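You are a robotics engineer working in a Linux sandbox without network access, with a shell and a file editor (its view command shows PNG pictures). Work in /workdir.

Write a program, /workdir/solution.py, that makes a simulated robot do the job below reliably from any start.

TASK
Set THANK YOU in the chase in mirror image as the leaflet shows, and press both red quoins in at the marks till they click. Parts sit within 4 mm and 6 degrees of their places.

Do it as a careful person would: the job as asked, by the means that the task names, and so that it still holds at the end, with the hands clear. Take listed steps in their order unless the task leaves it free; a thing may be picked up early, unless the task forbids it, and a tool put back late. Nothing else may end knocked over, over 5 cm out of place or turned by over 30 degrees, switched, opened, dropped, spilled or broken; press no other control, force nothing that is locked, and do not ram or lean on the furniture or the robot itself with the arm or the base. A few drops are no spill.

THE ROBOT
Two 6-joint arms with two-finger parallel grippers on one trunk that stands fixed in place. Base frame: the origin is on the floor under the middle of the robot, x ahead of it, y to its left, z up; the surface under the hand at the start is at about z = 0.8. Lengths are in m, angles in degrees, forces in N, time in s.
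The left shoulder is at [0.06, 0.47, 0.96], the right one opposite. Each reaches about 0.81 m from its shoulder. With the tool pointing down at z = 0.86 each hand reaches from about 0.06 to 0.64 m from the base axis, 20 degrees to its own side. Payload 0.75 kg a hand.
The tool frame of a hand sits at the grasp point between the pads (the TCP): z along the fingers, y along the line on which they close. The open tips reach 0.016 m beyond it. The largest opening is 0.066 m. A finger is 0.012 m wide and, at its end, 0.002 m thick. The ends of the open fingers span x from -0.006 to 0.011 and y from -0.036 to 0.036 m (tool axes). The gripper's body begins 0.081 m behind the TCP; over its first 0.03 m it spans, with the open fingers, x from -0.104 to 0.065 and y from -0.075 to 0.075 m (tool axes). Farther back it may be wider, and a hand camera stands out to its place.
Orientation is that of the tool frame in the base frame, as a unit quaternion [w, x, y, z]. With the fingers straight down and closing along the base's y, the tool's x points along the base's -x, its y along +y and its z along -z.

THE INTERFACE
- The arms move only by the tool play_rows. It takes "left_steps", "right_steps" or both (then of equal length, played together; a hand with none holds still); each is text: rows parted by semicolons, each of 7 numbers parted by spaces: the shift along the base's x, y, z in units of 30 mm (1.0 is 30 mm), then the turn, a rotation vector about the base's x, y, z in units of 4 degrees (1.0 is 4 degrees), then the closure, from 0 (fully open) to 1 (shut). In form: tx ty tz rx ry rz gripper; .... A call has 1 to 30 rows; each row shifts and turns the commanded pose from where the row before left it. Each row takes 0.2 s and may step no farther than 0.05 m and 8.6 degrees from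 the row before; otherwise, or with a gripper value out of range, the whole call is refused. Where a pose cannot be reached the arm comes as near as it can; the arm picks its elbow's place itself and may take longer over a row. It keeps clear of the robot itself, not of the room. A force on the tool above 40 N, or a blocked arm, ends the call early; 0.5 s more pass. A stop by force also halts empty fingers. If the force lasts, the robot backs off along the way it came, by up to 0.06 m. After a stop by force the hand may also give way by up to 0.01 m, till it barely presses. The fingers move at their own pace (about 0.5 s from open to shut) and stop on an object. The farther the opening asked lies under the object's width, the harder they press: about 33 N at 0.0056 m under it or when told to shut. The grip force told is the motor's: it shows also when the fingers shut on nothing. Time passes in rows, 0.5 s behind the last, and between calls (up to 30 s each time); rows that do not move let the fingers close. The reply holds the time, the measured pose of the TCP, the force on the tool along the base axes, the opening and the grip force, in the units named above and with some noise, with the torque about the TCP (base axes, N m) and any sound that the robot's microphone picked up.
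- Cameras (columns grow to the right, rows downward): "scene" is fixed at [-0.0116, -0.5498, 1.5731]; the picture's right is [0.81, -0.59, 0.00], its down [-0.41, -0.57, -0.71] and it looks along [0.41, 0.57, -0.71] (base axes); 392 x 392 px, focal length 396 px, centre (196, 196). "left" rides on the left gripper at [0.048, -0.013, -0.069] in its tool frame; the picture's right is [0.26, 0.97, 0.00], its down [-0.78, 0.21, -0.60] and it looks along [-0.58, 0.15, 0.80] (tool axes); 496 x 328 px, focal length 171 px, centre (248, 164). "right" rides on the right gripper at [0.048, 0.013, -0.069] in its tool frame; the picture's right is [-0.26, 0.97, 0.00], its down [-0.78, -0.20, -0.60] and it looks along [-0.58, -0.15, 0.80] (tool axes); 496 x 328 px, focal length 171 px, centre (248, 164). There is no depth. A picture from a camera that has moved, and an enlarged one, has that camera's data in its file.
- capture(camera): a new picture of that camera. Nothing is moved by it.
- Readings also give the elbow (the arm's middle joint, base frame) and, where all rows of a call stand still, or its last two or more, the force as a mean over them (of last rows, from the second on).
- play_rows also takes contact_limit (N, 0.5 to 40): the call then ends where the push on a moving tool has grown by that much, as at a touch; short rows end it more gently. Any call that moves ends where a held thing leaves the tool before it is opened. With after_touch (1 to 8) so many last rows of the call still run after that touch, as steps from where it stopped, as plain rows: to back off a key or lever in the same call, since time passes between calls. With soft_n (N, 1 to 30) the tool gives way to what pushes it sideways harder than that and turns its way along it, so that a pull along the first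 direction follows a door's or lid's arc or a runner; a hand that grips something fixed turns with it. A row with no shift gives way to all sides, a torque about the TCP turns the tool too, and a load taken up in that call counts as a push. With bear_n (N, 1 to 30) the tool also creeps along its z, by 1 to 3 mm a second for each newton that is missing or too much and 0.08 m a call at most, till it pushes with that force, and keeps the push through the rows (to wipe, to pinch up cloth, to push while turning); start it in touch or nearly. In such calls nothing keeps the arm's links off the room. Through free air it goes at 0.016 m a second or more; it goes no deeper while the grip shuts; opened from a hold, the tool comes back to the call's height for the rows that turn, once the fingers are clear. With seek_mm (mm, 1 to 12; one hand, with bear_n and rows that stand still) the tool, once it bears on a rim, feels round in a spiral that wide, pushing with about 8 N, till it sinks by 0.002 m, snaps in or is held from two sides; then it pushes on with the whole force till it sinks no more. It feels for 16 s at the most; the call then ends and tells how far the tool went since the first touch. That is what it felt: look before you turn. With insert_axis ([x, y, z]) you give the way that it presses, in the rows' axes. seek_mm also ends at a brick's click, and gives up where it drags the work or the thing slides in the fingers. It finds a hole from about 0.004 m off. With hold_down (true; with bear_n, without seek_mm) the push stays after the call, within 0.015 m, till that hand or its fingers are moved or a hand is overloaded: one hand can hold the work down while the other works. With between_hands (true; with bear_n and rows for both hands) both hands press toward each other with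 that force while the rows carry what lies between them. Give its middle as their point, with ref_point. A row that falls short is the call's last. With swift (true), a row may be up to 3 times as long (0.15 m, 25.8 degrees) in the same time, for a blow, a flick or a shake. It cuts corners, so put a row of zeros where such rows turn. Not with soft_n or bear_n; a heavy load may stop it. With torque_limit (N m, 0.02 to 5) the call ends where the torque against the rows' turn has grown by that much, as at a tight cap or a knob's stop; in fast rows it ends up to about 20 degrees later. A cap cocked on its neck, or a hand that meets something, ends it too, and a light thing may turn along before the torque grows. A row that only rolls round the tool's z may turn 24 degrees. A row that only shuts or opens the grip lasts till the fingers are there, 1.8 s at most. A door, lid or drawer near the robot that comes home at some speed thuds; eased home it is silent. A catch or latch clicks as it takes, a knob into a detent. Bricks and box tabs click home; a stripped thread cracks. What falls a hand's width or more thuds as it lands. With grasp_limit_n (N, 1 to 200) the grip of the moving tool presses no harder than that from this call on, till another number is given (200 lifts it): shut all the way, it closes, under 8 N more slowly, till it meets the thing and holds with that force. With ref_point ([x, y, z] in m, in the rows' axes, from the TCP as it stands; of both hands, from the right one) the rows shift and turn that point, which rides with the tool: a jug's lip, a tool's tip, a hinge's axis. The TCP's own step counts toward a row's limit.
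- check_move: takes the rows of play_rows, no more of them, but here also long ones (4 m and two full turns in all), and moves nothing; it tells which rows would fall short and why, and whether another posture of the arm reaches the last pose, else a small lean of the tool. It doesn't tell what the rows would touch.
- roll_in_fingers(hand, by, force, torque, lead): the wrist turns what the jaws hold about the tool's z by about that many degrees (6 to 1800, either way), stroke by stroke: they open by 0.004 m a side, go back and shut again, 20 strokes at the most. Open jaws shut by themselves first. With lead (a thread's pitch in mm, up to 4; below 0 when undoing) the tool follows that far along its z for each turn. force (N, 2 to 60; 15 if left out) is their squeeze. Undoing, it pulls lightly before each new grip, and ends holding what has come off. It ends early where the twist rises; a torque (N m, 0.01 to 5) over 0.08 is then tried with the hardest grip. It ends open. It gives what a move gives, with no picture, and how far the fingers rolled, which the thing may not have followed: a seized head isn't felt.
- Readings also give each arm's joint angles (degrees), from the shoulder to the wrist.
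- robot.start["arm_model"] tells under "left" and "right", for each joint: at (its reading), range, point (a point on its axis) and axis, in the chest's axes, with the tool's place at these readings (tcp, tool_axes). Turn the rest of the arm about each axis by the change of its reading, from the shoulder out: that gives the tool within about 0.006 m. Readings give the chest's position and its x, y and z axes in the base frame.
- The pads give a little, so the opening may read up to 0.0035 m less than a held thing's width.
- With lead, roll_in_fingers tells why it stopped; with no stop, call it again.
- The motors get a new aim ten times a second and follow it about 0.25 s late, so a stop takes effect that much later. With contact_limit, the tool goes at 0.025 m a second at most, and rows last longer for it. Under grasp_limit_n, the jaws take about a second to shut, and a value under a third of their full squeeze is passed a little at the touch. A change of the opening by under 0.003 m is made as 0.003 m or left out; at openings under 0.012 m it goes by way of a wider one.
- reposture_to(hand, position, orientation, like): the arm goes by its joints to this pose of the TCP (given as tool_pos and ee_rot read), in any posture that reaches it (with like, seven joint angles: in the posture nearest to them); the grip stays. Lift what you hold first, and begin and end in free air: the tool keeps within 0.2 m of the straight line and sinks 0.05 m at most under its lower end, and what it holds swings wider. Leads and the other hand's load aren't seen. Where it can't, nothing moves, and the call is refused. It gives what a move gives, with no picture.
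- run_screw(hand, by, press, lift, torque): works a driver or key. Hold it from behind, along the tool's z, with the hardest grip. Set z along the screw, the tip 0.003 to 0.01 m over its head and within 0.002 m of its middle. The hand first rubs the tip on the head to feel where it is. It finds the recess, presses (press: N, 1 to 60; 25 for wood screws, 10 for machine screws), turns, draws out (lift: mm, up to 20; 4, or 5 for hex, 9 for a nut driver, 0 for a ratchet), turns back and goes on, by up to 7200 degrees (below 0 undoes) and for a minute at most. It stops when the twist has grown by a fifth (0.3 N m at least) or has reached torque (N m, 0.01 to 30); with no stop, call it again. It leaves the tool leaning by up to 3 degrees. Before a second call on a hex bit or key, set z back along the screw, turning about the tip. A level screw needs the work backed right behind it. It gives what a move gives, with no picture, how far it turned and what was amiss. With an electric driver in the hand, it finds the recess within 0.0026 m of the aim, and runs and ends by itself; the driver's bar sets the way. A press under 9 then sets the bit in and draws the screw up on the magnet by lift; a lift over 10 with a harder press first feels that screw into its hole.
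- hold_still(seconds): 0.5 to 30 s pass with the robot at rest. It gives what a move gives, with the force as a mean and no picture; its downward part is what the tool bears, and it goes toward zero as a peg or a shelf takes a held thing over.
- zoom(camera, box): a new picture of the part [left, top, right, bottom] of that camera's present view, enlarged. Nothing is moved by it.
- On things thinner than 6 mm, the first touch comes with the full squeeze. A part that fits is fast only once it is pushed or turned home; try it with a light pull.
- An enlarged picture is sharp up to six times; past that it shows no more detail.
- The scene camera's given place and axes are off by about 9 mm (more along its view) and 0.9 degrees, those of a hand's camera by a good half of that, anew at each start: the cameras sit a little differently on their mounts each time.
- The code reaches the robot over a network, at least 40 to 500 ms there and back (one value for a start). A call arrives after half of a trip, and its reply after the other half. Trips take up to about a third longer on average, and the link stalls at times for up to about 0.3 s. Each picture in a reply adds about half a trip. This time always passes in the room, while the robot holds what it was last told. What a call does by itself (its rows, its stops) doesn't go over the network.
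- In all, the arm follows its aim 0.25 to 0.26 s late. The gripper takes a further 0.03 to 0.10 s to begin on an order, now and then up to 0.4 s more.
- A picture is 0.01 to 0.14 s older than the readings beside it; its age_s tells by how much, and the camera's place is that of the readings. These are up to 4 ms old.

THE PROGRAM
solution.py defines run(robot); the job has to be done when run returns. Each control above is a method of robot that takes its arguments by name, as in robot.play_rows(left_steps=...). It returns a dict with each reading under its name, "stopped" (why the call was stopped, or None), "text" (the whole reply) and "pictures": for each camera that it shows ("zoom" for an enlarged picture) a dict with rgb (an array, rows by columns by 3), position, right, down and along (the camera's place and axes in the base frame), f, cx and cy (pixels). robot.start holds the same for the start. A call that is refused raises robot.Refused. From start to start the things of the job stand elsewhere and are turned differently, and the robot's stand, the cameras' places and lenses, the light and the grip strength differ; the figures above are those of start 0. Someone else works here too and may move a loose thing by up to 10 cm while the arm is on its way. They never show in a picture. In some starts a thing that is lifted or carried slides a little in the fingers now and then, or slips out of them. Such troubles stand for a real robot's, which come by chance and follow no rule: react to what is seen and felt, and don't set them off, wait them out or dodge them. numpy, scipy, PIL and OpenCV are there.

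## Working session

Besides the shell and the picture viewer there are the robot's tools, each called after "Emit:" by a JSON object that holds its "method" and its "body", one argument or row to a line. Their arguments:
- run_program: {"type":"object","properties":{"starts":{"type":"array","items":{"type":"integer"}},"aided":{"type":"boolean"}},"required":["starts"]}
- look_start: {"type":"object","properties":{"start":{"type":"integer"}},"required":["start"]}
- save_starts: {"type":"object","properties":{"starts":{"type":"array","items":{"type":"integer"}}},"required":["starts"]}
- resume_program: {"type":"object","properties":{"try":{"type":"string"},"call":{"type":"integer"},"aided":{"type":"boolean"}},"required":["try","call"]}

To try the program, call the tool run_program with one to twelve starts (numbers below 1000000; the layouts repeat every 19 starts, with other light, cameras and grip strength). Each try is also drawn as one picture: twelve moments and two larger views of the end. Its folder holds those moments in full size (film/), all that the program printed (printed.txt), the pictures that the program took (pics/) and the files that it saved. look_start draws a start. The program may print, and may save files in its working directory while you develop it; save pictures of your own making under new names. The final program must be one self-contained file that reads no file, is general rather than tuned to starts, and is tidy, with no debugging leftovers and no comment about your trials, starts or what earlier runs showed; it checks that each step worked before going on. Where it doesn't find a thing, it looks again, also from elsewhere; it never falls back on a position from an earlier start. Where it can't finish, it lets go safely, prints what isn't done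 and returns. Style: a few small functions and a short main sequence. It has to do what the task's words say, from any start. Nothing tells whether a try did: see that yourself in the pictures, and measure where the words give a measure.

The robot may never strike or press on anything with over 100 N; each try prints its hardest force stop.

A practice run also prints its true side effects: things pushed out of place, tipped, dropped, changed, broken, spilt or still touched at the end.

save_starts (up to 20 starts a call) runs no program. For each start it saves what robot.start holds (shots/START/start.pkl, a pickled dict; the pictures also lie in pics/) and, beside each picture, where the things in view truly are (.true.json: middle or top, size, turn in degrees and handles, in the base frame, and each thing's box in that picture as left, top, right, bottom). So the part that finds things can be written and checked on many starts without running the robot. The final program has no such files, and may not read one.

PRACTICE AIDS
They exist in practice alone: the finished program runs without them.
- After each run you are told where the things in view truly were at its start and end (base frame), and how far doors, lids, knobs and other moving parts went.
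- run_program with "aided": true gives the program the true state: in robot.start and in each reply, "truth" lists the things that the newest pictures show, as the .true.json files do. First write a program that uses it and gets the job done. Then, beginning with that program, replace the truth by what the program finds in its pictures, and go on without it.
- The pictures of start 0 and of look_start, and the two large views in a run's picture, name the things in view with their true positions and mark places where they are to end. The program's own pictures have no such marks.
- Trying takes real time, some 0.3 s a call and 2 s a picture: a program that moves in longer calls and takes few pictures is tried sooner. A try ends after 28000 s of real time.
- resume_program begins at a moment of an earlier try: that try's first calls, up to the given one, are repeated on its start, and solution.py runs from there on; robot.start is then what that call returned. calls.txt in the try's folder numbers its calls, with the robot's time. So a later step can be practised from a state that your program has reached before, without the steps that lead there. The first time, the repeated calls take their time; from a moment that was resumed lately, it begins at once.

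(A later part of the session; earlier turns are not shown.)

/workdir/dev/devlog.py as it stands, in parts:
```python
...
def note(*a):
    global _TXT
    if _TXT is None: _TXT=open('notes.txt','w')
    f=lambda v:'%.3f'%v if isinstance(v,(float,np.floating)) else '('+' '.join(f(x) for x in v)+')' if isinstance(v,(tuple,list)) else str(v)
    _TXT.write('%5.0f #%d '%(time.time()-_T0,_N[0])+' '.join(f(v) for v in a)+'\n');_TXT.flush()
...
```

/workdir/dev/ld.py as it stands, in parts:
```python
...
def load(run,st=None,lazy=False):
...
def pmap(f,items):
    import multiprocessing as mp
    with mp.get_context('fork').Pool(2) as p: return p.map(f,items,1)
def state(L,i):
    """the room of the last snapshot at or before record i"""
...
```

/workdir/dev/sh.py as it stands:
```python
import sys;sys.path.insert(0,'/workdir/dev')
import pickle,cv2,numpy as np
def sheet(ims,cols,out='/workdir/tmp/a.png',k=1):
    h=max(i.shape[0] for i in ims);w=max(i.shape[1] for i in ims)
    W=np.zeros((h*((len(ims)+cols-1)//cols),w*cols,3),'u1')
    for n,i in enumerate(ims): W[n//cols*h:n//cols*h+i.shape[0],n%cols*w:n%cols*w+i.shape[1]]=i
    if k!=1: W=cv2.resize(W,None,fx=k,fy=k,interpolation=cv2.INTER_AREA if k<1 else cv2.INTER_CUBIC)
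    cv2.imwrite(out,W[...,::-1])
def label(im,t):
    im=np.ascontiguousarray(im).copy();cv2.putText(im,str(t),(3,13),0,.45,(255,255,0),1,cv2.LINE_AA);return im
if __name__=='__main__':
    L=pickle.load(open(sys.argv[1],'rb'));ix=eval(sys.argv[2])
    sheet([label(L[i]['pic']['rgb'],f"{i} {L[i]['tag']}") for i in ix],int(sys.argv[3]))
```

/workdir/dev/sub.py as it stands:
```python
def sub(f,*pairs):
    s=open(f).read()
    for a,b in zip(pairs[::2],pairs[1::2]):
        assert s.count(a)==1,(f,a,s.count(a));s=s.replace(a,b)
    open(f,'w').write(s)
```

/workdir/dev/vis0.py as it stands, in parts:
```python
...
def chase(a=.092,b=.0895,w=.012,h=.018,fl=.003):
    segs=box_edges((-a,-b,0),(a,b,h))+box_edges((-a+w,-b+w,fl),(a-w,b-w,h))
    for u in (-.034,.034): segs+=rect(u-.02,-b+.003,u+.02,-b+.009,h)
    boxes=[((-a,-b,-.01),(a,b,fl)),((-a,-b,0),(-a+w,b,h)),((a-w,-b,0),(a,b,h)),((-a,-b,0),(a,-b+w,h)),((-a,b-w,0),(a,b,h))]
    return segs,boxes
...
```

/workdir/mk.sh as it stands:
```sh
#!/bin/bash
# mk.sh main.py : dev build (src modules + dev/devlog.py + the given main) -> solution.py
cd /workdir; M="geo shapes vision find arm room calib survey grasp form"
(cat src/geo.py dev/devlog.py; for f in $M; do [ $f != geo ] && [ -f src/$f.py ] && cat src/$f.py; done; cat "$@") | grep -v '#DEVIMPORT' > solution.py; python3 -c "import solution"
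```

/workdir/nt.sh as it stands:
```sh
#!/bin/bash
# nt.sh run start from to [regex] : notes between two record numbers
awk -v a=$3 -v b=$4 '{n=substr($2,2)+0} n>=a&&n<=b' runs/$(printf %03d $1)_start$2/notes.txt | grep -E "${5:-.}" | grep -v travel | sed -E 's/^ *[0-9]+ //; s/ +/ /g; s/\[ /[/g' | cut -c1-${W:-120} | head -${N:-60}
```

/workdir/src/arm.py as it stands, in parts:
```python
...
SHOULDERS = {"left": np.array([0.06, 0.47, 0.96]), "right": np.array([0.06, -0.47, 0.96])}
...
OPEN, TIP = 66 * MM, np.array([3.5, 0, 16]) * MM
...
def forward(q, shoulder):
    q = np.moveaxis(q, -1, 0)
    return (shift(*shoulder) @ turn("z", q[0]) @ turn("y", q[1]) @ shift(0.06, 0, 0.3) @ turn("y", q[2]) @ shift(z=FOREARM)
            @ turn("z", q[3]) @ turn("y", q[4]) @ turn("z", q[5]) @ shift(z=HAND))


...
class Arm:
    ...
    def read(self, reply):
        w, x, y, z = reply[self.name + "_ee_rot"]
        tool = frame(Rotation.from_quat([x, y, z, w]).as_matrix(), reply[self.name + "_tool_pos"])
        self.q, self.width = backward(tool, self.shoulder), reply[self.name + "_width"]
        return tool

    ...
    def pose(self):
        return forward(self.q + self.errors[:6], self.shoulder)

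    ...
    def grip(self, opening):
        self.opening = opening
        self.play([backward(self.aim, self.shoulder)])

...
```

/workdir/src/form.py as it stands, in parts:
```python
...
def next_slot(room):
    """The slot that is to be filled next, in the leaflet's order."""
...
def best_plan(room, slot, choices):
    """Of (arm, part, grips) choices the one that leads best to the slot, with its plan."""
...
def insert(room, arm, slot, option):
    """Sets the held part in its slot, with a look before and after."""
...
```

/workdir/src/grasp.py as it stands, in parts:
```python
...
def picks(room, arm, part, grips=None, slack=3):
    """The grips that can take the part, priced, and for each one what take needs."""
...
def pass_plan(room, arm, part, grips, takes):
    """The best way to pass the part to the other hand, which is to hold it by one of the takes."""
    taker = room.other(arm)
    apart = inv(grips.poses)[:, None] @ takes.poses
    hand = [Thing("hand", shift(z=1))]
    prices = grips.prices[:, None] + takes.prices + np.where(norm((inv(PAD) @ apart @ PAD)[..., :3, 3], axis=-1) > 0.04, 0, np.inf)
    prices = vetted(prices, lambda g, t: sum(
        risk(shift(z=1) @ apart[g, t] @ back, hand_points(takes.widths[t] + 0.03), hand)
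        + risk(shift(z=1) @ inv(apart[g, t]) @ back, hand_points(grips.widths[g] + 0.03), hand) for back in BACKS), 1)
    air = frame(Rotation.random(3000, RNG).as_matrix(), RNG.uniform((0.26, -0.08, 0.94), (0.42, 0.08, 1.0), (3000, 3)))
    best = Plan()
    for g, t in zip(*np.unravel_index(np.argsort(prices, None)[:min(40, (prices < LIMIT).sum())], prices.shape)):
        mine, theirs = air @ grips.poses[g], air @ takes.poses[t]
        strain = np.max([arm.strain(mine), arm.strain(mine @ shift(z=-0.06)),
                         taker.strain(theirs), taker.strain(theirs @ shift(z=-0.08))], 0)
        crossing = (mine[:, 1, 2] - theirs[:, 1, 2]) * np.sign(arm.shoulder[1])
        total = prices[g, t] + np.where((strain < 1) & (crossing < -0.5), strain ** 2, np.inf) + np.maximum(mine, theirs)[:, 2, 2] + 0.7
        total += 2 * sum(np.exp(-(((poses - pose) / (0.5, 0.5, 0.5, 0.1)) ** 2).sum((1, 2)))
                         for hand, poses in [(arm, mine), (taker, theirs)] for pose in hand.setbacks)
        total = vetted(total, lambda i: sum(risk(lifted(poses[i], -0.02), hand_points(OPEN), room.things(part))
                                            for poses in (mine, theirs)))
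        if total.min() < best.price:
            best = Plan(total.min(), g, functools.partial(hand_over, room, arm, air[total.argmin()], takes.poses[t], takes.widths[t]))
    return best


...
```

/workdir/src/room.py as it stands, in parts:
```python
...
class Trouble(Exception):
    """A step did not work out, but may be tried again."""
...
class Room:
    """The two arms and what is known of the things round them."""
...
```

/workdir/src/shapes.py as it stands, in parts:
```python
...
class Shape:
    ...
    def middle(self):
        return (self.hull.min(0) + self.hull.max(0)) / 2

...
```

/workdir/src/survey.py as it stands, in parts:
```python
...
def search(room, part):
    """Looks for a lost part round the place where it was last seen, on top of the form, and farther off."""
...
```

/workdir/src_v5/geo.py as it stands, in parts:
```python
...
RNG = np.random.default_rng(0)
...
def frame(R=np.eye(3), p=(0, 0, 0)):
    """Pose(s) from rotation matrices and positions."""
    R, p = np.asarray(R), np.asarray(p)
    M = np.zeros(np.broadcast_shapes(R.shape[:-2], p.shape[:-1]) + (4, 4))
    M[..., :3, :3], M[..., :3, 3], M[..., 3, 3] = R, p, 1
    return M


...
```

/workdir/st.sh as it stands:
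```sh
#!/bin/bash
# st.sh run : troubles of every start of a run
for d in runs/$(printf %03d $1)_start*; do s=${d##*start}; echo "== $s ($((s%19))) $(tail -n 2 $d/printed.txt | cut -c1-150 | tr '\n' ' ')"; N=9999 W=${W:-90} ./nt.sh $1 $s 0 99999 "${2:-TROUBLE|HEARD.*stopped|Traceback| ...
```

Emit:
{"method": "run_program", "body": {
  "starts": [260,261,267,273,283,285]
}}

```text
start 260: the program ran to its end; ended at 1215 s after 502 calls; force stops 0; side effects: none; picture: runs/038_start260/film.png
truly, at the start (base frame, m): printing chase middle [0.525, 0.024, 0.809], turned -94.0 degrees; letter t block middle [0.527, 0.274, 0.82], turned -90.0 degrees; letter h block middle [0.419, 0.415, 0.818], turned 112.0 degrees; letter a block middle [0.64, 0.323, 0.817], turned 58.0 degrees; letter n block middle [0.412, 0.187, 0.816], turned -92.0 degrees; letter k block middle [0.492, 0.467, 0.82], turned 172.0 degrees; heart block middle [0.645, 0.396, 0.814], turned -169.0 degrees; letter y block middle [0.416, 0.281, 0.818], turned -69.0 degrees; letter o block middle [0.499, 0.338, 0.82], turned -46.0 degrees; letter u block middle [0.556, 0.368, 0.82], turned 33.0 degrees; heart block middle [0.478, 0.28, 0.82], turned -22.0 degrees; long side stick middle [0.462, -0.095, 0.806], turned -173.0 degrees; long side stick middle [0.515, -0.334, 0.817], turned 0.0 degrees; diamond border middle [0.514, -0.214, 0.82], turned 0.0 degrees; diamond border middle [0.515, -0.414, 0.82], turned 0.0 degrees; pale spacer stick middle [0.514, -0.174, 0.817], turned 0.0 degrees
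truly, at the end (base frame, m): printing chase middle [0.527, 0.025, 0.809], turned -94.0 degrees; letter t block middle [0.561, -0.031, 0.82], turned -94.0 degrees; letter h block middle [0.562, -0.005, 0.82], turned -94.0 degrees; letter a block middle [0.564, 0.022, 0.82], turned -94.0 degrees; letter n block middle [0.566, 0.049, 0.82], turned 86.0 degrees; letter k block middle [0.568, 0.076, 0.82], turned -94.0 degrees; heart block middle [0.524, 0.079, 0.82], turned -94.0 degrees; letter y block middle [0.519, -0.001, 0.82], turned -94.0 degrees; letter o block middle [0.521, 0.027, 0.82], turned 86.0 degrees; letter u block middle [0.522, 0.053, 0.82], turned -94.0 degrees; heart block middle [0.517, -0.027, 0.82], turned -94.0 degrees; long side stick middle [0.532, 0.098, 0.817], turned 176.0 degrees; long side stick middle [0.522, -0.048, 0.817], turned 176.0 degrees; diamond border middle [0.598, 0.02, 0.82], turned 86.0 degrees; diamond border middle [0.487, 0.028, 0.82], turned -94.0 degrees; pale spacer stick middle [0.542, 0.025, 0.817], turned 86.0 degrees
The form is set and both quoins have clicked.
20 1494

start 261: the program ran to its end; ended at 1792 s after 682 calls; force stops 0; side effects: none; picture: runs/038_start261/film.png
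truly, at the start (base frame, m): printing chase middle [0.506, 0.035, 0.809], turned -91.0 degrees; letter t block middle [0.398, 0.239, 0.812], turned -173.0 degrees; letter h block middle [0.413, 0.403, 0.812], turned 179.0 degrees; letter a block middle [0.642, 0.406, 0.817], turned -86.0 degrees; letter n block middle [0.542, 0.409, 0.82], turned 143.0 degrees; letter k block middle [0.621, 0.463, 0.82], turned -40.0 degrees; heart block middle [0.521, 0.2, 0.82], turned -85.0 degrees; letter y block middle [0.449, 0.498, 0.813], turned -78.0 degrees; letter o block middle [0.583, 0.219, 0.82], turned -29.0 degrees; letter u block middle [0.482, 0.369, 0.82], turned -157.0 degrees; heart block middle [0.475, 0.297, 0.82], turned 96.0 degrees; long side stick middle [0.57, -0.121, 0.817], turned 162.0 degrees; long side stick middle [0.53, -0.33, 0.817], turned 0.0 degrees; diamond border middle [0.53, -0.21, 0.82], turned 0.0 degrees; diamond border middle [0.548, -0.458, 0.806], turned -15.0 degrees; pale spacer stick middle [0.53, -0.17, 0.817], turned 0.0 degrees
truly, at the end (base frame, m): printing chase middle [0.508, 0.035, 0.809], turned -90.0 degrees; letter t block middle [0.546, -0.019, 0.82], turned -90.0 degrees; letter h block middle [0.546, 0.007, 0.82], turned -90.0 degrees; letter a block middle [0.546, 0.034, 0.82], turned -90.0 degrees; letter n block middle [0.546, 0.061, 0.82], turned -90.0 degrees; letter k block middle [0.546, 0.088, 0.82], turned -90.0 degrees; heart block middle [0.502, 0.088, 0.82], turned -90.0 degrees; letter y block middle [0.502, 0.008, 0.82], turned -90.0 degrees; letter o block middle [0.502, 0.036, 0.82], turned -90.0 degrees; letter u block middle [0.502, 0.062, 0.82], turned -90.0 degrees; heart block middle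 [0.502, -0.019, 0.82], turned -90.0 degrees; long side stick middle [0.509, 0.108, 0.817], turned 0.0 degrees; long side stick middle [0.508, -0.039, 0.817], turned 0.0 degrees; diamond border middle [0.579, 0.034, 0.82], turned 90.0 degrees; diamond border middle [0.469, 0.036, 0.82], turned -90.0 degrees; pale spacer stick middle [0.524, 0.035, 0.817], turned 90.0 degrees
The form is set and both quoins have clicked.
20 2039

start 267: the program ran to its end; ended at 1265 s after 503 calls; force stops 0; side effects: none; picture: runs/038_start267/film.png
truly, at the start (base frame, m): printing chase middle [0.507, 0.004, 0.809], turned -87.0 degrees; letter t block middle [0.587, 0.295, 0.82], turned -91.0 degrees; letter h block middle [0.511, 0.458, 0.82], turned -155.0 degrees; letter a block middle [0.421, 0.171, 0.818], turned 104.0 degrees; letter n block middle [0.537, 0.203, 0.82], turned 160.0 degrees; letter k block middle [0.431, 0.312, 0.82], turned -104.0 degrees; heart block middle [0.487, 0.199, 0.82], turned -84.0 degrees; letter y block middle [0.646, 0.182, 0.816], turned -163.0 degrees; letter o block middle [0.555, 0.141, 0.817], turned 19.0 degrees; letter u block middle [0.539, 0.368, 0.82], turned 26.0 degrees; heart block middle [0.422, 0.243, 0.818], turned 64.0 degrees; long side stick middle [0.53, -0.13, 0.817], turned 0.0 degrees; long side stick middle [0.53, -0.33, 0.817], turned 0.0 degrees; diamond border middle [0.53, -0.21, 0.82], turned 0.0 degrees; diamond border middle [0.463, -0.426, 0.82], turned 27.0 degrees; pale spacer stick middle [0.472, -0.182, 0.817], turned 179.0 degrees
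truly, at the end (base frame, m): printing chase middle [0.511, 0.006, 0.809], turned -86.0 degrees; letter t block middle [0.553, -0.044, 0.82], turned -86.0 degrees; letter h block middle [0.551, -0.018, 0.82], turned -86.0 degrees; letter a block middle [0.549, 0.009, 0.82], turned -86.0 degrees; letter n block middle [0.547, 0.036, 0.82], turned 94.0 degrees; letter k block middle [0.545, 0.063, 0.82], turned -86.0 degrees; heart block middle [0.509, -0.047, 0.82], turned -86.0 degrees; letter y block middle [0.507, -0.02, 0.82], turned -86.0 degrees; letter o block middle [0.505, 0.007, 0.82], turned -86.0 degrees; letter u block middle [0.503, 0.033, 0.82], turned -86.0 degrees; heart block middle [0.501, 0.059, 0.82], turned -86.0 degrees; long side stick middle [0.506, 0.079, 0.817], turned 4.0 degrees; long side stick middle [0.517, -0.067, 0.817], turned -176.0 degrees; diamond border middle [0.472, 0.004, 0.82], turned 94.0 degrees; diamond border middle [0.582, 0.011, 0.82], turned -86.0 degrees; pale spacer stick middle [0.571, 0.01, 0.817], turned -86.0 degrees
The form is set and both quoins have clicked.
20 1567

start 273: the program ran to its end; ended at 1234 s after 528 calls; force stops 0; side effects: none; picture: runs/038_start273/film.png
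truly, at the start (base frame, m): printing chase middle [0.534, 0.01, 0.809], turned -89.0 degrees; letter t block middle [0.509, 0.244, 0.82], turned 8.0 degrees; letter h block middle [0.445, 0.4, 0.82], turned -27.0 degrees; letter a block middle [0.623, 0.335, 0.82], turned -118.0 degrees; letter n block middle [0.43, 0.263, 0.82], turned -74.0 degrees; letter k block middle [0.527, 0.429, 0.82], turned -90.0 degrees; heart block middle [0.45, 0.145, 0.817], turned -156.0 degrees; letter y block middle [0.645, 0.19, 0.815], turned -7.0 degrees; letter o block middle [0.53, 0.179, 0.82], turned -156.0 degrees; letter u block middle [0.529, 0.32, 0.82], turned -45.0 degrees; heart block middle [0.529, 0.473, 0.82], turned -1.0 degrees; long side stick middle [0.522, -0.127, 0.817], turned 2.0 degrees; long side stick middle [0.527, -0.327, 0.817], turned 2.0 degrees; diamond border middle [0.524, -0.207, 0.82], turned 2.0 degrees; diamond border middle [0.529, -0.407, 0.82], turned 2.0 degrees; pale spacer stick middle [0.641, -0.227, 0.809], turned -92.0 degrees
truly, at the end (base frame, m): printing chase middle [0.537, 0.012, 0.809], turned -89.0 degrees; letter t block middle [0.576, -0.042, 0.82], turned -89.0 degrees; letter h block middle [0.575, -0.016, 0.82], turned 91.0 degrees; letter a block middle [0.575, 0.011, 0.82], turned -89.0 degrees; letter n block middle [0.574, 0.039, 0.82], turned -89.0 degrees; letter k block middle [0.574, 0.066, 0.82], turned -89.0 degrees; heart block middle [0.532, -0.042, 0.82], turned -89.0 degrees; letter y block middle [0.531, -0.015, 0.82], turned -89.0 degrees; letter o block middle [0.531, 0.012, 0.82], turned 91.0 degrees; letter u block middle [0.53, 0.038, 0.82], turned -89.0 degrees; heart block middle [0.53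, 0.066, 0.82], turned -89.0 degrees; long side stick middle [0.536, 0.085, 0.817], turned 1.0 degrees; long side stick middle [0.538, -0.062, 0.817], turned -179.0 degrees; diamond border middle [0.608, 0.013, 0.82], turned 91.0 degrees; diamond border middle [0.497, 0.012, 0.82], turned -89.0 degrees; pale spacer stick middle [0.509, 0.012, 0.817], turned -89.0 degrees
The form is set and both quoins have clicked.
20 1555

start 283: the program ran to its end; ended at 1488 s after 577 calls; force stops 0; side effects: none; picture: runs/038_start283/film.png
truly, at the start (base frame, m): printing chase middle [0.564, 0.025, 0.809], turned -90.0 degrees; letter t block middle [0.512, 0.374, 0.82], turned 101.0 degrees; letter h block middle [0.461, 0.451, 0.816], turned 3.0 degrees; letter a block middle [0.669, 0.355, 0.82], turned 147.0 degrees; letter k block middle [0.694, 0.47, 0.812], turned -169.0 degrees; heart block middle [0.473, 0.308, 0.82], turned -105.0 degrees; letter y block middle [0.622, 0.278, 0.82], turned -33.0 degrees; letter o block middle [0.563, 0.164, 0.82], turned 90.0 degrees; letter u block middle [0.58, 0.369, 0.82], turned -145.0 degrees; heart block middle [0.468, 0.216, 0.82], turned -67.0 degrees; long side stick middle [0.588, -0.147, 0.817], turned -2.0 degrees; long side stick middle [0.581, -0.347, 0.817], turned -2.0 degrees; diamond border middle [0.449, -0.274, 0.806], turned 96.0 degrees; diamond border middle [0.539, -0.44, 0.82], turned 174.0 degrees; pale spacer stick middle [0.586, -0.187, 0.817], turned -2.0 degrees; pale spacer stick middle [0.582, -0.307, 0.817], turned -2.0 degrees
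truly, at the end (base frame, m): printing chase middle [0.567, 0.025, 0.809], turned -90.0 degrees; letter t block middle [0.605, -0.028, 0.82], turned -90.0 degrees; letter h block middle [0.605, -0.001, 0.82], turned 90.0 degrees; letter a block middle [0.605, 0.026, 0.82], turned -90.0 degrees; letter n block middle [0.604, 0.053, 0.82], turned -90.0 degrees; letter k block middle [0.604, 0.08, 0.82], turned -90.0 degrees; heart block middle [0.561, -0.027, 0.82], turned -90.0 degrees; letter y block middle [0.561, 0.0, 0.82], turned -90.0 degrees; letter o block middle [0.561, 0.027, 0.82], turned 90.0 degrees; letter u block middle [0.56, 0.053, 0.82], turned -90.0 degrees; heart block middle [0.56, 0.079, 0.82], turned -90.0 degrees; long side stick middle [0.567, 0.099, 0.817], turned -180.0 degrees; long side stick middle [0.567, -0.048, 0.817], turned 0.0 degrees; diamond border middle [0.638, 0.027, 0.82], turned 90.0 degrees; diamond border middle [0.527, 0.026, 0.82], turned -90.0 degrees; pale spacer stick middle [0.627, 0.027, 0.817], turned 90.0 degrees
The form is set and both quoins have clicked.
20 1833

start 285: the program ran to its end; ended at 1371 s after 556 calls; force stops 0; side effects: none; picture: runs/038_start285/film.png
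truly, at the start (base frame, m): printing chase middle [0.43, 0.12, 0.809], turned -90.0 degrees; letter t block middle [0.522, 0.422, 0.82], turned 91.0 degrees; letter a block middle [0.313, 0.475, 0.816], turned 52.0 degrees; letter n block middle [0.373, 0.239, 0.816], turned 85.0 degrees; letter k block middle [0.316, 0.579, 0.816], turned 28.0 degrees; heart block middle [0.541, 0.363, 0.817], turned 140.0 degrees; letter y block middle [0.342, 0.295, 0.82], turned -149.0 degrees; letter o block middle [0.458, 0.265, 0.82], turned -172.0 degrees; letter u block middle [0.382, 0.421, 0.82], turned 28.0 degrees; heart block middle [0.312, 0.384, 0.815], turned 171.0 degrees; long side stick middle [0.358, -0.02, 0.809], turned -164.0 degrees; long side stick middle [0.435, -0.253, 0.817], turned 5.0 degrees; diamond border middle [0.298, -0.233, 0.806], turned -94.0 degrees; diamond border middle [0.471, -0.327, 0.82], turned -172.0 degrees; pale spacer stick middle [0.422, -0.093, 0.817], turned 5.0 degrees; pale spacer stick middle [0.515, -0.07, 0.817], turned -85.0 degrees
truly, at the end (base frame, m): printing chase middle [0.432, 0.12, 0.809], turned -90.0 degrees; letter t block middle [0.47, 0.068, 0.82], turned -90.0 degrees; letter h block middle [0.47, 0.093, 0.82], turned -90.0 degrees; letter a block middle [0.47, 0.12, 0.82], turned -90.0 degrees; letter n block middle [0.47, 0.148, 0.82], turned -90.0 degrees; letter k block middle [0.47, 0.175, 0.82], turned -90.0 degrees; heart block middle [0.425, 0.174, 0.82], turned -90.0 degrees; letter y block middle [0.426, 0.095, 0.82], turned -89.0 degrees; letter o block middle [0.426, 0.122, 0.82], turned 90.0 degrees; letter u block middle [0.426, 0.148, 0.82], turned -90.0 degrees; heart block middle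 [0.426, 0.068, 0.82], turned -89.0 degrees; long side stick middle [0.432, 0.194, 0.817], turned 0.0 degrees; long side stick middle [0.433, 0.047, 0.817], turned -179.0 degrees; diamond border middle [0.503, 0.121, 0.82], turned -90.0 degrees; diamond border middle [0.393, 0.121, 0.82], turned -89.0 degrees; pale spacer stick middle [0.492, 0.121, 0.817], turned 90.0 degrees
The form is set and both quoins have clicked.
20 1690
```

```bash
cd /workdir && ./st.sh 38; grep -hc nudged runs/038*/notes.txt | tr '\n' ' '; N=200 W=100 ./nt.sh 38 261 0 9999 '=====|plan' | awk '/=====/{printf "\n%s %s:",$3,$4;next}{printf " %s",$5}' | awk 'NF>4'; grep -h " bear " runs/03[578]*/notes.txt | awk '{print $4,$5}' | sort | uniq -c | tr '\n' ';'
```

```text
== 260 (13) The form is set and both quoins have clicked. 20 1494 

quoin 19: #701  quoin is not where it was;
== 261 (14) The form is set and both quoins have clicked. 20 2039 

spacer 15: #644 (right hand): the held thing left the tool; the commanded pos; #645  right arm was stopped on its way;
quoin 19: #915 (left hand): the held thing left the tool; the commanded pose; #916  left arm was stopped on its way;
== 267 (1) The form is set and both quoins have clicked. 20 1567 

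== 273 (7) The form is set and both quoins have clicked. 20 1555 

border 2: #154  border is not where it was;
== 283 (17) The form is set and both quoins have clicked. 20 1833 

border 2: #222  border did not go in;
== 285 (0) The form is set and both quoins have clicked. 20 1690 

N 7: #340  N is not where it was;
0 0 0 0 0 0 side 0: hand_over hand_over insert
T 4: set_down set_down insert insert
Y 11: set_down set_down insert insert
spacer 15: insert insert insert insert
border 16: hand_over hand_over insert
quoin 18: set_down set_down set_down set_down insert insert
quoin 19: set_down set_down set_down set_down insert insert set_down set_down insert insert
      3 12 True;     17 22 True;     11 29 True;      2 35 False;      5 35 True;
```

```bash
cd /workdir && cat > dev/t_slip.py <<'E'
from ld import *
import re
def one(p):
    N=open(p+'/notes.txt').read().split('\n');out=[];ho=[]
    if not any('left the tool' in n or 'hand_over' in n for n in N): return [],[]
    L=load(p,lazy=True);c=[l for l in L if l['tag']=='cal']
    if not c: return [],[]
    ch=c[0]['chase'];last='';cl=0
    for n in N:
        if ' plan ' in n: last=' '.join(n.split()[3:6])
        if ' clasp ' in n:
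            cl=int(n.split()[1][1:]);m=[l for l in L[:cl] if l['tag']=='move'][-1];P=forward(m['q'],SHOULDERS[m['arm']])[:3,3];cz=P[2]
            if cz>.9: ho.append((round(float(ch[0,3]),2),round(float(P[0]-ch[0,3]),2),round(float(P[2]),2)))
        if 'left the tool' in n:
            i=int(n.split()[1][1:]);m=L[i]
            if m['tag']!='move': continue
            P=forward(m['q'],SHOULDERS[m['arm']])[:3,3]
            out.append((p.split('/')[-1][1:].replace('_start','/'),last,'moves since clasp',sum(l['tag']=='move' for l in L[cl:i+1]),'row',re.search(r'row (\d+)',n)[1],'/',m['rows'],'z0 %.2f'%cz,np.r_[P[:2]-ch[:2,3],P[2]]))
    return out,ho
R=pmap(one,sorted(glob.glob('/workdir/runs/0[23]*_start*')))
for r in sum([r[0] for r in R],[]): print(*r)
H=np.array(sum([r[1] for r in R],[]));print(len(H))
for x in np.unique(H[:,0]): print(x,np.percentile(H[H[:,0]==x,1],[0,50,100]),end='; ')
E
python3 dev/t_slip.py
```

```text
multiprocessing.pool.RemoteTraceback: 
"""
Traceback (most recent call last):
  File "/workdir/dev/t_slip.py", line 4, in one
    N=open(p+'/notes.txt').read().split('\n');out=[];ho=[]
      ~~~~^^^^^^^^^^^^^^^^
FileNotFoundError: [Errno 2] No such file or directory: '/workdir/runs/024_start117/notes.txt'
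"""

The above exception was the direct cause of the following exception:

Traceback (most recent call last):
  File "/workdir/dev/t_slip.py", line 20, in <module>
    R=pmap(one,sorted(glob.glob('/workdir/runs/0[23]*_start*')))
  File "/workdir/dev/ld.py", line 67, in pmap
    with mp.get_context('fork').Pool(2) as p: return p.map(f,items,1)
                                                     ~~~~~^^^^^^^^^^^
FileNotFoundError: [Errno 2] No such file or directory: '/workdir/runs/024_start117/notes.txt'
```

```bash
cd /workdir && sed -i "s#sorted(glob.glob('/workdir/runs/0\[23\]\*_start\*'))#[p[:-10] for p in sorted(glob.glob('/workdir/runs/0[23]*_start*/notes.txt'))]#" dev/t_slip.py && python3 dev/t_slip.py 2>&1 | tail -30 | sed 's/moves since clasp/m/; s/  */ /g'
```

```text
28/133 border right hand_over m 1 row 6 / 5 z0 0.82 [-0.14 -0.37 0.87]
28/133 border right insert m 2 row 11 / 11 z0 0.83 [-0.05 -0.03 0.87]
29/145 quoin left insert m 2 row 4 / 28 z0 0.84 [ 0.03 0.48 1.00]
29/145 quoin left set_down m 57 row 27 / 25 z0 0.85 [-0.07 0.36 0.89]
30/147 A left insert m 1 row 5 / 5 z0 0.84 [ 0.13 0.39 0.88]
31/175 quoin left set_down m 1 row 7 / 5 z0 0.83 [ 0.08 0.46 0.88]
32/189 quoin left insert m 1 row 3 / 5 z0 0.86 [ 0.00 0.20 0.88]
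32/196 side right hand_over m 1 row 7 / 5 z0 0.83 [-0.05 -0.35 0.88]
32/206 spacer right insert m 1 row 5 / 5 z0 0.82 [ 0.00 -0.33 0.87]
34/229 border right insert m 2 row 5 / 31 z0 0.83 [ 0.00 -0.22 0.93]
34/235 quoin left insert m 1 row 5 / 5 z0 0.85 [-0.04 0.30 0.91]
35/226 side right insert m 2 row 1 / 9 z0 0.83 [-0.05 -0.36 0.88]
35/226 spacer right insert m 2 row 5 / 31 z0 0.82 [-0.01 -0.32 1.00]
35/249 side left insert m 2 row 6 / 8 z0 0.83 [-0.01 -0.00 0.87]
38/261 spacer right insert m 2 row 5 / 20 z0 0.83 [ 0.01 -0.39 0.93]
38/261 quoin left insert m 2 row 5 / 18 z0 0.85 [-0.01 0.29 0.93]
92
0.4 [-0.05 -0.01 0.02]; 0.41 [-0.15 -0.13 -0.06]; 0.44 [-0.16 -0.13 -0.03]; 0.45 [-0.17 -0.11 -0.01]; 0.48 [-0.21 -0.13 -0.06]; 0.49 [-0.16 -0.16 -0.07]; 0.5 [-0.11 -0.11 -0.11]; 0.51 [-0.23 -0.18 -0.09]; 0.52 [-0.22 -0.19 -0.12]; 0.53 [-0.22 -0.20 -0.19]; 0.54 [-0.18 -0.13 -0.13]; 0.55 [-0.28 -0.22 -0.15]; 0.56 [-0.29 -0.21 -0.15]; 
```

```bash
cd /workdir && cat > dev/t_ho.py <<'E'
from ld import *
import re
jobs=[]
for p in sorted(glob.glob('/workdir/runs/03[2-8]_start*/notes.txt')):
    N=open(p).read().split('\n')
    for a,b in zip(N,N[1:]):
        if '=====' in a and 'hand_over' in b: jobs.append((p[:-10],int(a.split()[1][1:])))
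def one(j):
    L=load(j[0],lazy=True);room=state(L,j[1]);room.drawn=False;room.detours=0
    for a in room.arms: a.held=None;a.setbacks=[]
    slot=next_slot(room);t=time.time()
    ch=[(a,p,picks(room,a,p)[0]) for p in room.loose if p.kind==slot.kind for a in room.arms];ch=[c for c in ch if len(c[2].prices)]
    i,plan=best_plan(room,slot,ch)
    if plan.step.func is not hand_over: return [room.chase.pose[0,3],np.nan,np.nan,plan.price,time.time()-t]
    P=plan.step.args[2];return [room.chase.pose[0,3],P[0,3]-room.mats[0].pose[0,3],P[2,3],plan.price,time.time()-t]
R=np.array(pmap(one,jobs));print(len(R),np.isnan(R[:,1]).sum());print(np.nanpercentile(R,[0,10,50,90,100],axis=0))
E
python3 dev/t_ho.py; python3 - <<'E'
import sys;sys.path.insert(0,'/workdir/dev')
from sub import sub
sub('/workdir/src/grasp.py','''    air = frame(Rotation.random(3000, RNG).as_matrix(), RNG.uniform((0.26, -0.08, 0.94), (0.42, 0.08, 1.0), (3000, 3)))
''','''    edge = room.mats[0].middle[0] - 0.08  # what falls nearer than this might miss the table
    air = frame(Rotation.random(5000, RNG).as_matrix(), RNG.uniform((max(edge - 0.12, 0.26), -0.08, 0.94), (edge + 0.08, 0.08, 1.0), (5000, 3)))
''','''np.maximum(mine, theirs)[:, 2, 2] + 0.7
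''','''np.maximum(mine, theirs)[:, 2, 2] + 0.7
        total += 10 * (edge - air[:, 0, 3]).clip(0)
''')
E
python3 dev/t_ho.py
```

```text
50 0
[[ 0.36 -0.30  0.94  2.94  0.89]
 [ 0.44 -0.26  0.95  3.25  1.46]
 [ 0.49 -0.17  0.96  4.35  4.01]
 [ 0.56 -0.07  0.99  4.90  7.57]
 [ 0.56 -0.03  1.00  5.76 14.57]]
50 0
[[ 0.36 -0.10  0.94  2.95  1.23]
 [ 0.44 -0.08  0.95  3.29  1.65]
 [ 0.49 -0.06  0.97  4.33  4.55]
 [ 0.56 -0.03  0.99  5.03  7.50]
 [ 0.56 -0.01  1.00  5.82 13.29]]
```

```bash
cd /workdir && grep -l Traceback runs/0[23]*/notes.txt | tr '\n' ' '; cat > dev/inject.py <<'E'
_travel=Room.travel;_R=np.random.default_rng(int(time.time()*1000)%99991);_DROPS=[0]
def _inj(self,arm,goal,alone=True):
    if arm.held and alone and norm(goal[:2,3]-self.chase.pose[:2,3])<0.14 and goal[2,3]<0.93 and _R.random()<0.17 and _DROPS[0]<3:
        way=(arm.pose-goal)[:3,3]*(1,1,0);way/=norm(way)+1e-9;_DROPS[0]+=1
        _travel(self,arm,frame(p=way*_R.uniform(0,.09)+(0,0,_R.uniform(.005,.04)))@goal)
        arm.grip(min(arm.width+0.02,OPEN));note('TROUBLE the INJECT',arm.held.part.kind,(inv(self.chase.pose)@arm.pose)[:3,3].round(2));raise Trouble('the drop')
    _travel(self,arm,goal,alone)
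Room.travel=_inj
E
./mk.sh dev/inject.py src/main.py
```

```text
runs/020_start122/notes.txt runs/023_start122/notes.txt runs/028_start133/notes.txt runs/028_start135/notes.txt 
```

Emit:
{"method": "run_program", "body": {
  "starts": [288,294,296,297,301,302]
}}

```text
start 288: the program ran to its end; ended at 1264 s after 517 calls; force stops 0; side effects: none; picture: runs/039_start288/film.png
truly, at the start (base frame, m): printing chase middle [0.388, 0.068, 0.809], turned -91.0 degrees; letter t block middle [0.496, 0.455, 0.819], turned 169.0 degrees; letter h block middle [0.497, 0.394, 0.816], turned 160.0 degrees; letter a block middle [0.378, 0.533, 0.817], turned 58.0 degrees; letter n block middle [0.456, 0.512, 0.82], turned -19.0 degrees; letter k block middle [0.455, 0.336, 0.82], turned -139.0 degrees; heart block middle [0.324, 0.219, 0.82], turned -119.0 degrees; letter y block middle [0.266, 0.328, 0.817], turned -71.0 degrees; letter o block middle [0.38, 0.292, 0.82], turned -64.0 degrees; letter u block middle [0.377, 0.377, 0.82], turned 77.0 degrees; heart block middle [0.358, 0.474, 0.82], turned -75.0 degrees; long side stick middle [0.283, -0.144, 0.817], turned -92.0 degrees; long side stick middle [0.367, -0.273, 0.817], turned -5.0 degrees; diamond border middle [0.377, -0.154, 0.82], turned -5.0 degrees; diamond border middle [0.36, -0.353, 0.82], turned -5.0 degrees; pale spacer stick middle [0.38, -0.114, 0.817], turned -5.0 degrees
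truly, at the end (base frame, m): printing chase middle [0.389, 0.068, 0.809], turned -91.0 degrees; letter t block middle [0.427, 0.015, 0.82], turned -91.0 degrees; letter h block middle [0.427, 0.04, 0.82], turned 89.0 degrees; letter a block middle [0.427, 0.067, 0.82], turned -91.0 degrees; letter n block middle [0.427, 0.095, 0.82], turned 89.0 degrees; letter k block middle [0.428, 0.121, 0.82], turned -91.0 degrees; heart block middle [0.383, 0.016, 0.82], turned -91.0 degrees; letter y block middle [0.383, 0.042, 0.82], turned -91.0 degrees; letter o block middle [0.383, 0.069, 0.82], turned 89.0 degrees; letter u block middle [0.383, 0.096, 0.82], turned -91.0 degrees; heart block middle [0.384, 0.122, 0.82], turned -91.0 degrees; long side stick middle [0.39, 0.141, 0.817], turned -1.0 degrees; long side stick middle [0.389, -0.006, 0.817], turned 179.0 degrees; diamond border middle [0.35, 0.069, 0.82], turned 89.0 degrees; diamond border middle [0.461, 0.068, 0.82], turned -91.0 degrees; pale spacer stick middle [0.449, 0.068, 0.817], turned 89.0 degrees
The form is set and both quoins have clicked.
20 1604

start 294: the program ran to its end; ended at 1238 s after 570 calls; force stops 0; side effects: none; picture: runs/039_start294/film.png
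truly, at the start (base frame, m): printing chase middle [0.401, 0.016, 0.809], turned -94.0 degrees; letter t block middle [0.407, 0.246, 0.82], turned 1.0 degrees; letter h block middle [0.321, 0.154, 0.817], turned -117.0 degrees; letter a block middle [0.519, 0.366, 0.82], turned 0.0 degrees; letter n block middle [0.312, 0.478, 0.816], turned 172.0 degrees; heart block middle [0.401, 0.369, 0.82], turned 104.0 degrees; letter y block middle [0.324, 0.361, 0.82], turned -84.0 degrees; letter o block middle [0.321, 0.242, 0.82], turned -42.0 degrees; letter u block middle [0.405, 0.186, 0.82], turned 38.0 degrees; heart block middle [0.35, 0.309, 0.82], turned -76.0 degrees; long side stick middle [0.432, -0.144, 0.817], turned -30.0 degrees; long side stick middle [0.43, -0.33, 0.817], turned 0.0 degrees; diamond border middle [0.43, -0.21, 0.82], turned 0.0 degrees; diamond border middle [0.469, -0.405, 0.82], turned -9.0 degrees; pale spacer stick middle [0.313, -0.184, 0.805], turned 93.0 degrees; pale spacer stick middle [0.43, -0.29, 0.817], turned 0.0 degrees
truly, at the end (base frame, m): printing chase middle [0.404, 0.018, 0.809], turned -95.0 degrees; letter t block middle [0.437, -0.038, 0.82], turned -95.0 degrees; letter h block middle [0.439, -0.013, 0.82], turned -95.0 degrees; letter a block middle [0.441, 0.014, 0.82], turned -95.0 degrees; letter n block middle [0.444, 0.042, 0.82], turned -95.0 degrees; letter k block middle [0.446, 0.068, 0.82], turned -95.0 degrees; heart block middle [0.393, -0.034, 0.82], turned -95.0 degrees; letter y block middle [0.395, -0.008, 0.82], turned -95.0 degrees; letter o block middle [0.398, 0.019, 0.82], turned 85.0 degrees; letter u block middle [0.4, 0.046, 0.82], turned -95.0 degrees; heart block middle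 [0.402, 0.072, 0.82], turned -95.0 degrees; long side stick middle [0.41, 0.091, 0.817], turned -5.0 degrees; long side stick middle [0.397, -0.055, 0.817], turned 175.0 degrees; diamond border middle [0.475, 0.013, 0.82], turned 85.0 degrees; diamond border middle [0.364, 0.022, 0.82], turned 85.0 degrees; pale spacer stick middle [0.376, 0.021, 0.817], turned -95.0 degrees
The form is set and both quoins have clicked.
20 1543

start 296: the program ran to its end; ended at 1583 s after 686 calls; force stops 0; side effects: type quoin1 on the floor; picture: runs/039_start296/film.png
truly, at the start (base frame, m): printing chase middle [0.489, 0.119, 0.809], turned -89.0 degrees; letter t block middle [0.524, 0.336, 0.82], turned 128.0 degrees; letter h block middle [0.444, 0.562, 0.82], turned 61.0 degrees; letter a block middle [0.649, 0.435, 0.815], turned 177.0 degrees; letter n block middle [0.416, 0.256, 0.816], turned -174.0 degrees; letter k block middle [0.641, 0.522, 0.819], turned 18.0 degrees; heart block middle [0.457, 0.354, 0.82], turned -66.0 degrees; letter y block middle [0.43, 0.464, 0.82], turned -160.0 degrees; letter o block middle [0.545, 0.24, 0.817], turned 4.0 degrees; letter u block middle [0.485, 0.424, 0.82], turned -150.0 degrees; heart block middle [0.539, 0.422, 0.82], turned 95.0 degrees; long side stick middle [0.53, -0.03, 0.817], turned 0.0 degrees; long side stick middle [0.595, -0.32, 0.817], turned -112.0 degrees; diamond border middle [0.486, -0.108, 0.82], turned -173.0 degrees; diamond border middle [0.507, -0.316, 0.82], turned -78.0 degrees; pale spacer stick middle [0.53, -0.07, 0.817], turned 0.0 degrees
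truly, at the end (base frame, m): printing chase middle [0.491, 0.119, 0.809], turned -88.0 degrees; letter t block middle [0.53, 0.067, 0.82], turned -88.0 degrees; letter n block middle [0.528, 0.147, 0.82], turned -88.0 degrees; letter k block middle [0.527, 0.174, 0.82], turned -88.0 degrees; heart block middle [0.483, 0.173, 0.82], turned -88.0 degrees; long side stick middle [0.489, 0.192, 0.817], turned 2.0 degrees; long side stick middle [0.493, 0.045, 0.817], turned 2.0 degrees; pale spacer stick middle [0.507, 0.12, 0.817], turned -88.0 degrees; spring quoin middle [0.273, 0.059, 0.008], turned -37.0 degrees; type board middle [0.532, 0.409, 0.804], turned -90.0 degrees; stick board middle [0.53, -0.17, 0.804], turned -90.0 degrees
Not done: a quoin part is lost. Still to set: quoin.
19 1983

start 297: the program ran to its end; ended at 1787 s after 678 calls; force stops 0; side effects: none; picture: runs/039_start297/film.png
truly, at the start (base frame, m): printing chase middle [0.546, 0.014, 0.809], turned -92.0 degrees; letter t block middle [0.453, 0.22, 0.82], turned 130.0 degrees; letter h block middle [0.443, 0.385, 0.82], turned 111.0 degrees; letter a block middle [0.535, 0.149, 0.82], turned 69.0 degrees; letter n block middle [0.508, 0.305, 0.82], turned -109.0 degrees; letter k block middle [0.622, 0.315, 0.82], turned -112.0 degrees; heart block middle [0.564, 0.307, 0.82], turned 33.0 degrees; letter y block middle [0.647, 0.466, 0.816], turned -73.0 degrees; letter o block middle [0.512, 0.459, 0.82], turned -94.0 degrees; letter u block middle [0.447, 0.332, 0.82], turned 129.0 degrees; heart block middle [0.587, 0.146, 0.82], turned 11.0 degrees; long side stick middle [0.539, -0.162, 0.817], turned 1.0 degrees; long side stick middle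 [0.442, -0.36, 0.817], turned 97.0 degrees; diamond border middle [0.539, -0.242, 0.82], turned 1.0 degrees; diamond border middle [0.541, -0.442, 0.82], turned 1.0 degrees; pale spacer stick middle [0.539, -0.202, 0.817], turned 1.0 degrees
truly, at the end (base frame, m): printing chase middle [0.569, -0.009, 0.809], turned -83.0 degrees; letter t block middle [0.613, -0.057, 0.82], turned -82.0 degrees; letter h block middle [0.61, -0.032, 0.82], turned 98.0 degrees; letter a block middle [0.606, -0.005, 0.82], turned -82.0 degrees; letter n block middle [0.603, 0.022, 0.82], turned 98.0 degrees; letter k block middle [0.599, 0.048, 0.82], turned -82.0 degrees; heart block middle [0.569, -0.063, 0.82], turned -82.0 degrees; letter y block middle [0.566, -0.037, 0.82], turned -82.0 degrees; letter o block middle [0.562, -0.01, 0.82], turned 98.0 degrees; letter u block middle [0.559, 0.016, 0.82], turned -82.0 degrees; heart block middle [0.556, 0.042, 0.82], turned -82.0 degrees; long side stick middle [0.559, 0.063, 0.817], turned -172.0 degrees; long side stick middle [0.578, -0.082, 0.817], turned -173.0 degrees; diamond border middle [0.639, 0.001, 0.82], turned 97.0 degrees; diamond border middle [0.513, -0.018, 0.82], turned -81.0 degrees; pale spacer stick middle [0.628, -0.001, 0.817], turned 97.0 degrees
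Not done: a blue part is lost. Still to set: blue, quoin, quoin.
17 2065

start 301: the program ran to its end; ended at 1379 s after 569 calls; force stops 0; side effects: none; picture: runs/039_start301/film.png
truly, at the start (base frame, m): printing chase middle [0.439, 0.051, 0.809], turned -90.0 degrees; letter t block middle [0.452, 0.376, 0.82], turned 38.0 degrees; letter h block middle [0.41, 0.288, 0.82], turned 150.0 degrees; letter a block middle [0.588, 0.229, 0.812], turned 154.0 degrees; letter n block middle [0.404, 0.204, 0.817], turned 126.0 degrees; letter k block middle [0.455, 0.516, 0.82], turned -46.0 degrees; heart block middle [0.463, 0.451, 0.82], turned -36.0 degrees; letter y block middle [0.484, 0.222, 0.82], turned -40.0 degrees; letter o block middle [0.529, 0.39, 0.82], turned -34.0 degrees; letter u block middle [0.395, 0.529, 0.82], turned 82.0 degrees; heart block middle [0.391, 0.353, 0.82], turned 163.0 degrees; long side stick middle [0.5, -0.11, 0.817], turned -174.0 degrees; long side stick middle [0.484, -0.306, 0.817], turned 4.0 degrees; diamond border middle [0.475, -0.187, 0.82], turned 4.0 degrees; diamond border middle [0.489, -0.386, 0.82], turned 4.0 degrees; pale spacer stick middle [0.381, -0.161, 0.817], turned -90.0 degrees
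truly, at the end (base frame, m): printing chase middle [0.44, 0.05, 0.809], turned -91.0 degrees; letter t block middle [0.477, -0.004, 0.82], turned -91.0 degrees; letter h block middle [0.477, 0.022, 0.82], turned -91.0 degrees; letter a block middle [0.477, 0.049, 0.82], turned -91.0 degrees; letter n block middle [0.478, 0.076, 0.82], turned 89.0 degrees; letter k block middle [0.478, 0.103, 0.82], turned -91.0 degrees; heart block middle [0.434, 0.105, 0.82], turned -91.0 degrees; letter y block middle [0.433, 0.025, 0.82], turned -91.0 degrees; letter o block middle [0.434, 0.052, 0.82], turned 89.0 degrees; letter u block middle [0.434, 0.079, 0.82], turned -91.0 degrees; heart block middle [0.433, -0.002, 0.82], turned -91.0 degrees; long side stick middle [0.441, 0.124, 0.817], turned 179.0 degrees; long side stick middle [0.439, -0.023, 0.817], turned 179.0 degrees; diamond border middle [0.511, 0.05, 0.82], turned 89.0 degrees; diamond border middle [0.4, 0.052, 0.82], turned -91.0 degrees; pale spacer stick middle [0.5, 0.05, 0.817], turned -91.0 degrees
The form is set and both quoins have clicked.
20 1646

start 302: the program ran to its end; ended at 1677 s after 642 calls; force stops 0; side effects: none; picture: runs/039_start302/film.png
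truly, at the start (base frame, m): printing chase middle [0.564, 0.025, 0.809], turned -91.0 degrees; letter t block middle [0.512, 0.374, 0.82], turned 101.0 degrees; letter h block middle [0.462, 0.451, 0.816], turned 3.0 degrees; letter a block middle [0.669, 0.355, 0.82], turned 147.0 degrees; letter n block middle [0.523, 0.454, 0.82], turned -132.0 degrees; letter k block middle [0.694, 0.47, 0.812], turned -169.0 degrees; heart block middle [0.473, 0.308, 0.82], turned -105.0 degrees; letter y block middle [0.622, 0.278, 0.82], turned -33.0 degrees; letter o block middle [0.563, 0.163, 0.82], turned 90.0 degrees; letter u block middle [0.581, 0.369, 0.82], turned -145.0 degrees; heart block middle [0.468, 0.216, 0.82], turned -67.0 degrees; long side stick middle [0.588, -0.147, 0.817], turned -2.0 degrees; long side stick middle [0.581, -0.347, 0.817], turned -2.0 degrees; diamond border middle [0.449, -0.274, 0.806], turned 96.0 degrees; diamond border middle [0.539, -0.44, 0.82], turned 174.0 degrees; pale spacer stick middle [0.586, -0.187, 0.817], turned -2.0 degrees
truly, at the end (base frame, m): printing chase middle [0.569, 0.027, 0.809], turned -89.0 degrees; letter t block middle [0.608, -0.025, 0.82], turned -89.0 degrees; letter h block middle [0.608, 0.001, 0.82], turned 91.0 degrees; letter a block middle [0.607, 0.028, 0.82], turned -89.0 degrees; letter n block middle [0.607, 0.056, 0.82], turned -89.0 degrees; letter k block middle [0.606, 0.082, 0.82], turned -89.0 degrees; heart block middle [0.564, -0.025, 0.82], turned -89.0 degrees; letter y block middle [0.564, 0.002, 0.82], turned -89.0 degrees; letter o block middle [0.563, 0.029, 0.82], turned 91.0 degrees; letter u block middle [0.563, 0.055, 0.82], turned -89.0 degrees; heart block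 middle [0.562, 0.081, 0.82], turned -89.0 degrees; long side stick middle [0.568, 0.101, 0.817], turned -179.0 degrees; long side stick middle [0.571, -0.046, 0.817], turned 1.0 degrees; diamond border middle [0.64, 0.03, 0.82], turned -89.0 degrees; diamond border middle [0.53, 0.027, 0.82], turned -89.0 degrees; pale spacer stick middle [0.629, 0.03, 0.817], turned 91.0 degrees
The form is set and both quoins have clicked.
20 2074
```

```bash
cd /workdir; C=700 ./st.sh 39 'TROUBLE the [^d]|TROUBLE there|HEARD.*stopped|Traceback|nudged|drawn'
```

```text
== 288 (3) The form is set and both quoins have clicked. 20 1604 

quoin 19: #746  INJECT quoin [0.03 -0.07 0.09];
== 294 (9) The form is set and both quoins have clicked. 20 1543 

border 2: #160  INJECT border [0.06 0.05 0.08];
T 4: #272  INJECT T [-0.04 -0.02 0.1 ];
A 6: #348  INJECT A [-0.02 -0.01 0.1 ];
== 296 (11) Not done: a quoin part is lost. Still to set: quoin. 19 1983 

H 5: #295  INJECT H [-0.06 -0.01 0.09];
quoin 19: #876  INJECT quoin [-0.01 -0.06 0.1 ];
== 297 (12) Not done: a blue part is lost. Still to set: blue, quoin, quoin. 17 2065 

O 12: #467  INJECT O [-0.03 -0.03 0.09];
blue 17: #657  INJECT blue [0.03 -0.08 0.08]; #679 nudged blue [-0.0017 -0.059 0. ]; #728  fingers missed the blue part; #777  fingers missed the blue part;
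== 301 (16) The form is set and both quoins have clicked. 20 1646 

H 5: #264  INJECT H [0. -0.01 0.08];
spacer 9: #385  spacer is not where it was; #405  INJECT spacer [0.04 -0.04 0.1 ];
heart 10: #476  INJECT heart [-0.04 -0.03 0.08];
== 302 (17) The form is set and both quoins have clicked. 20 2074 

border 2: #239  border did not go in;
T 4: #314  INJECT T [-0.01 -0.04 0.08];
U 13: #634  U is not where it was;
quoin 18: #871  quoin did not go in;
```

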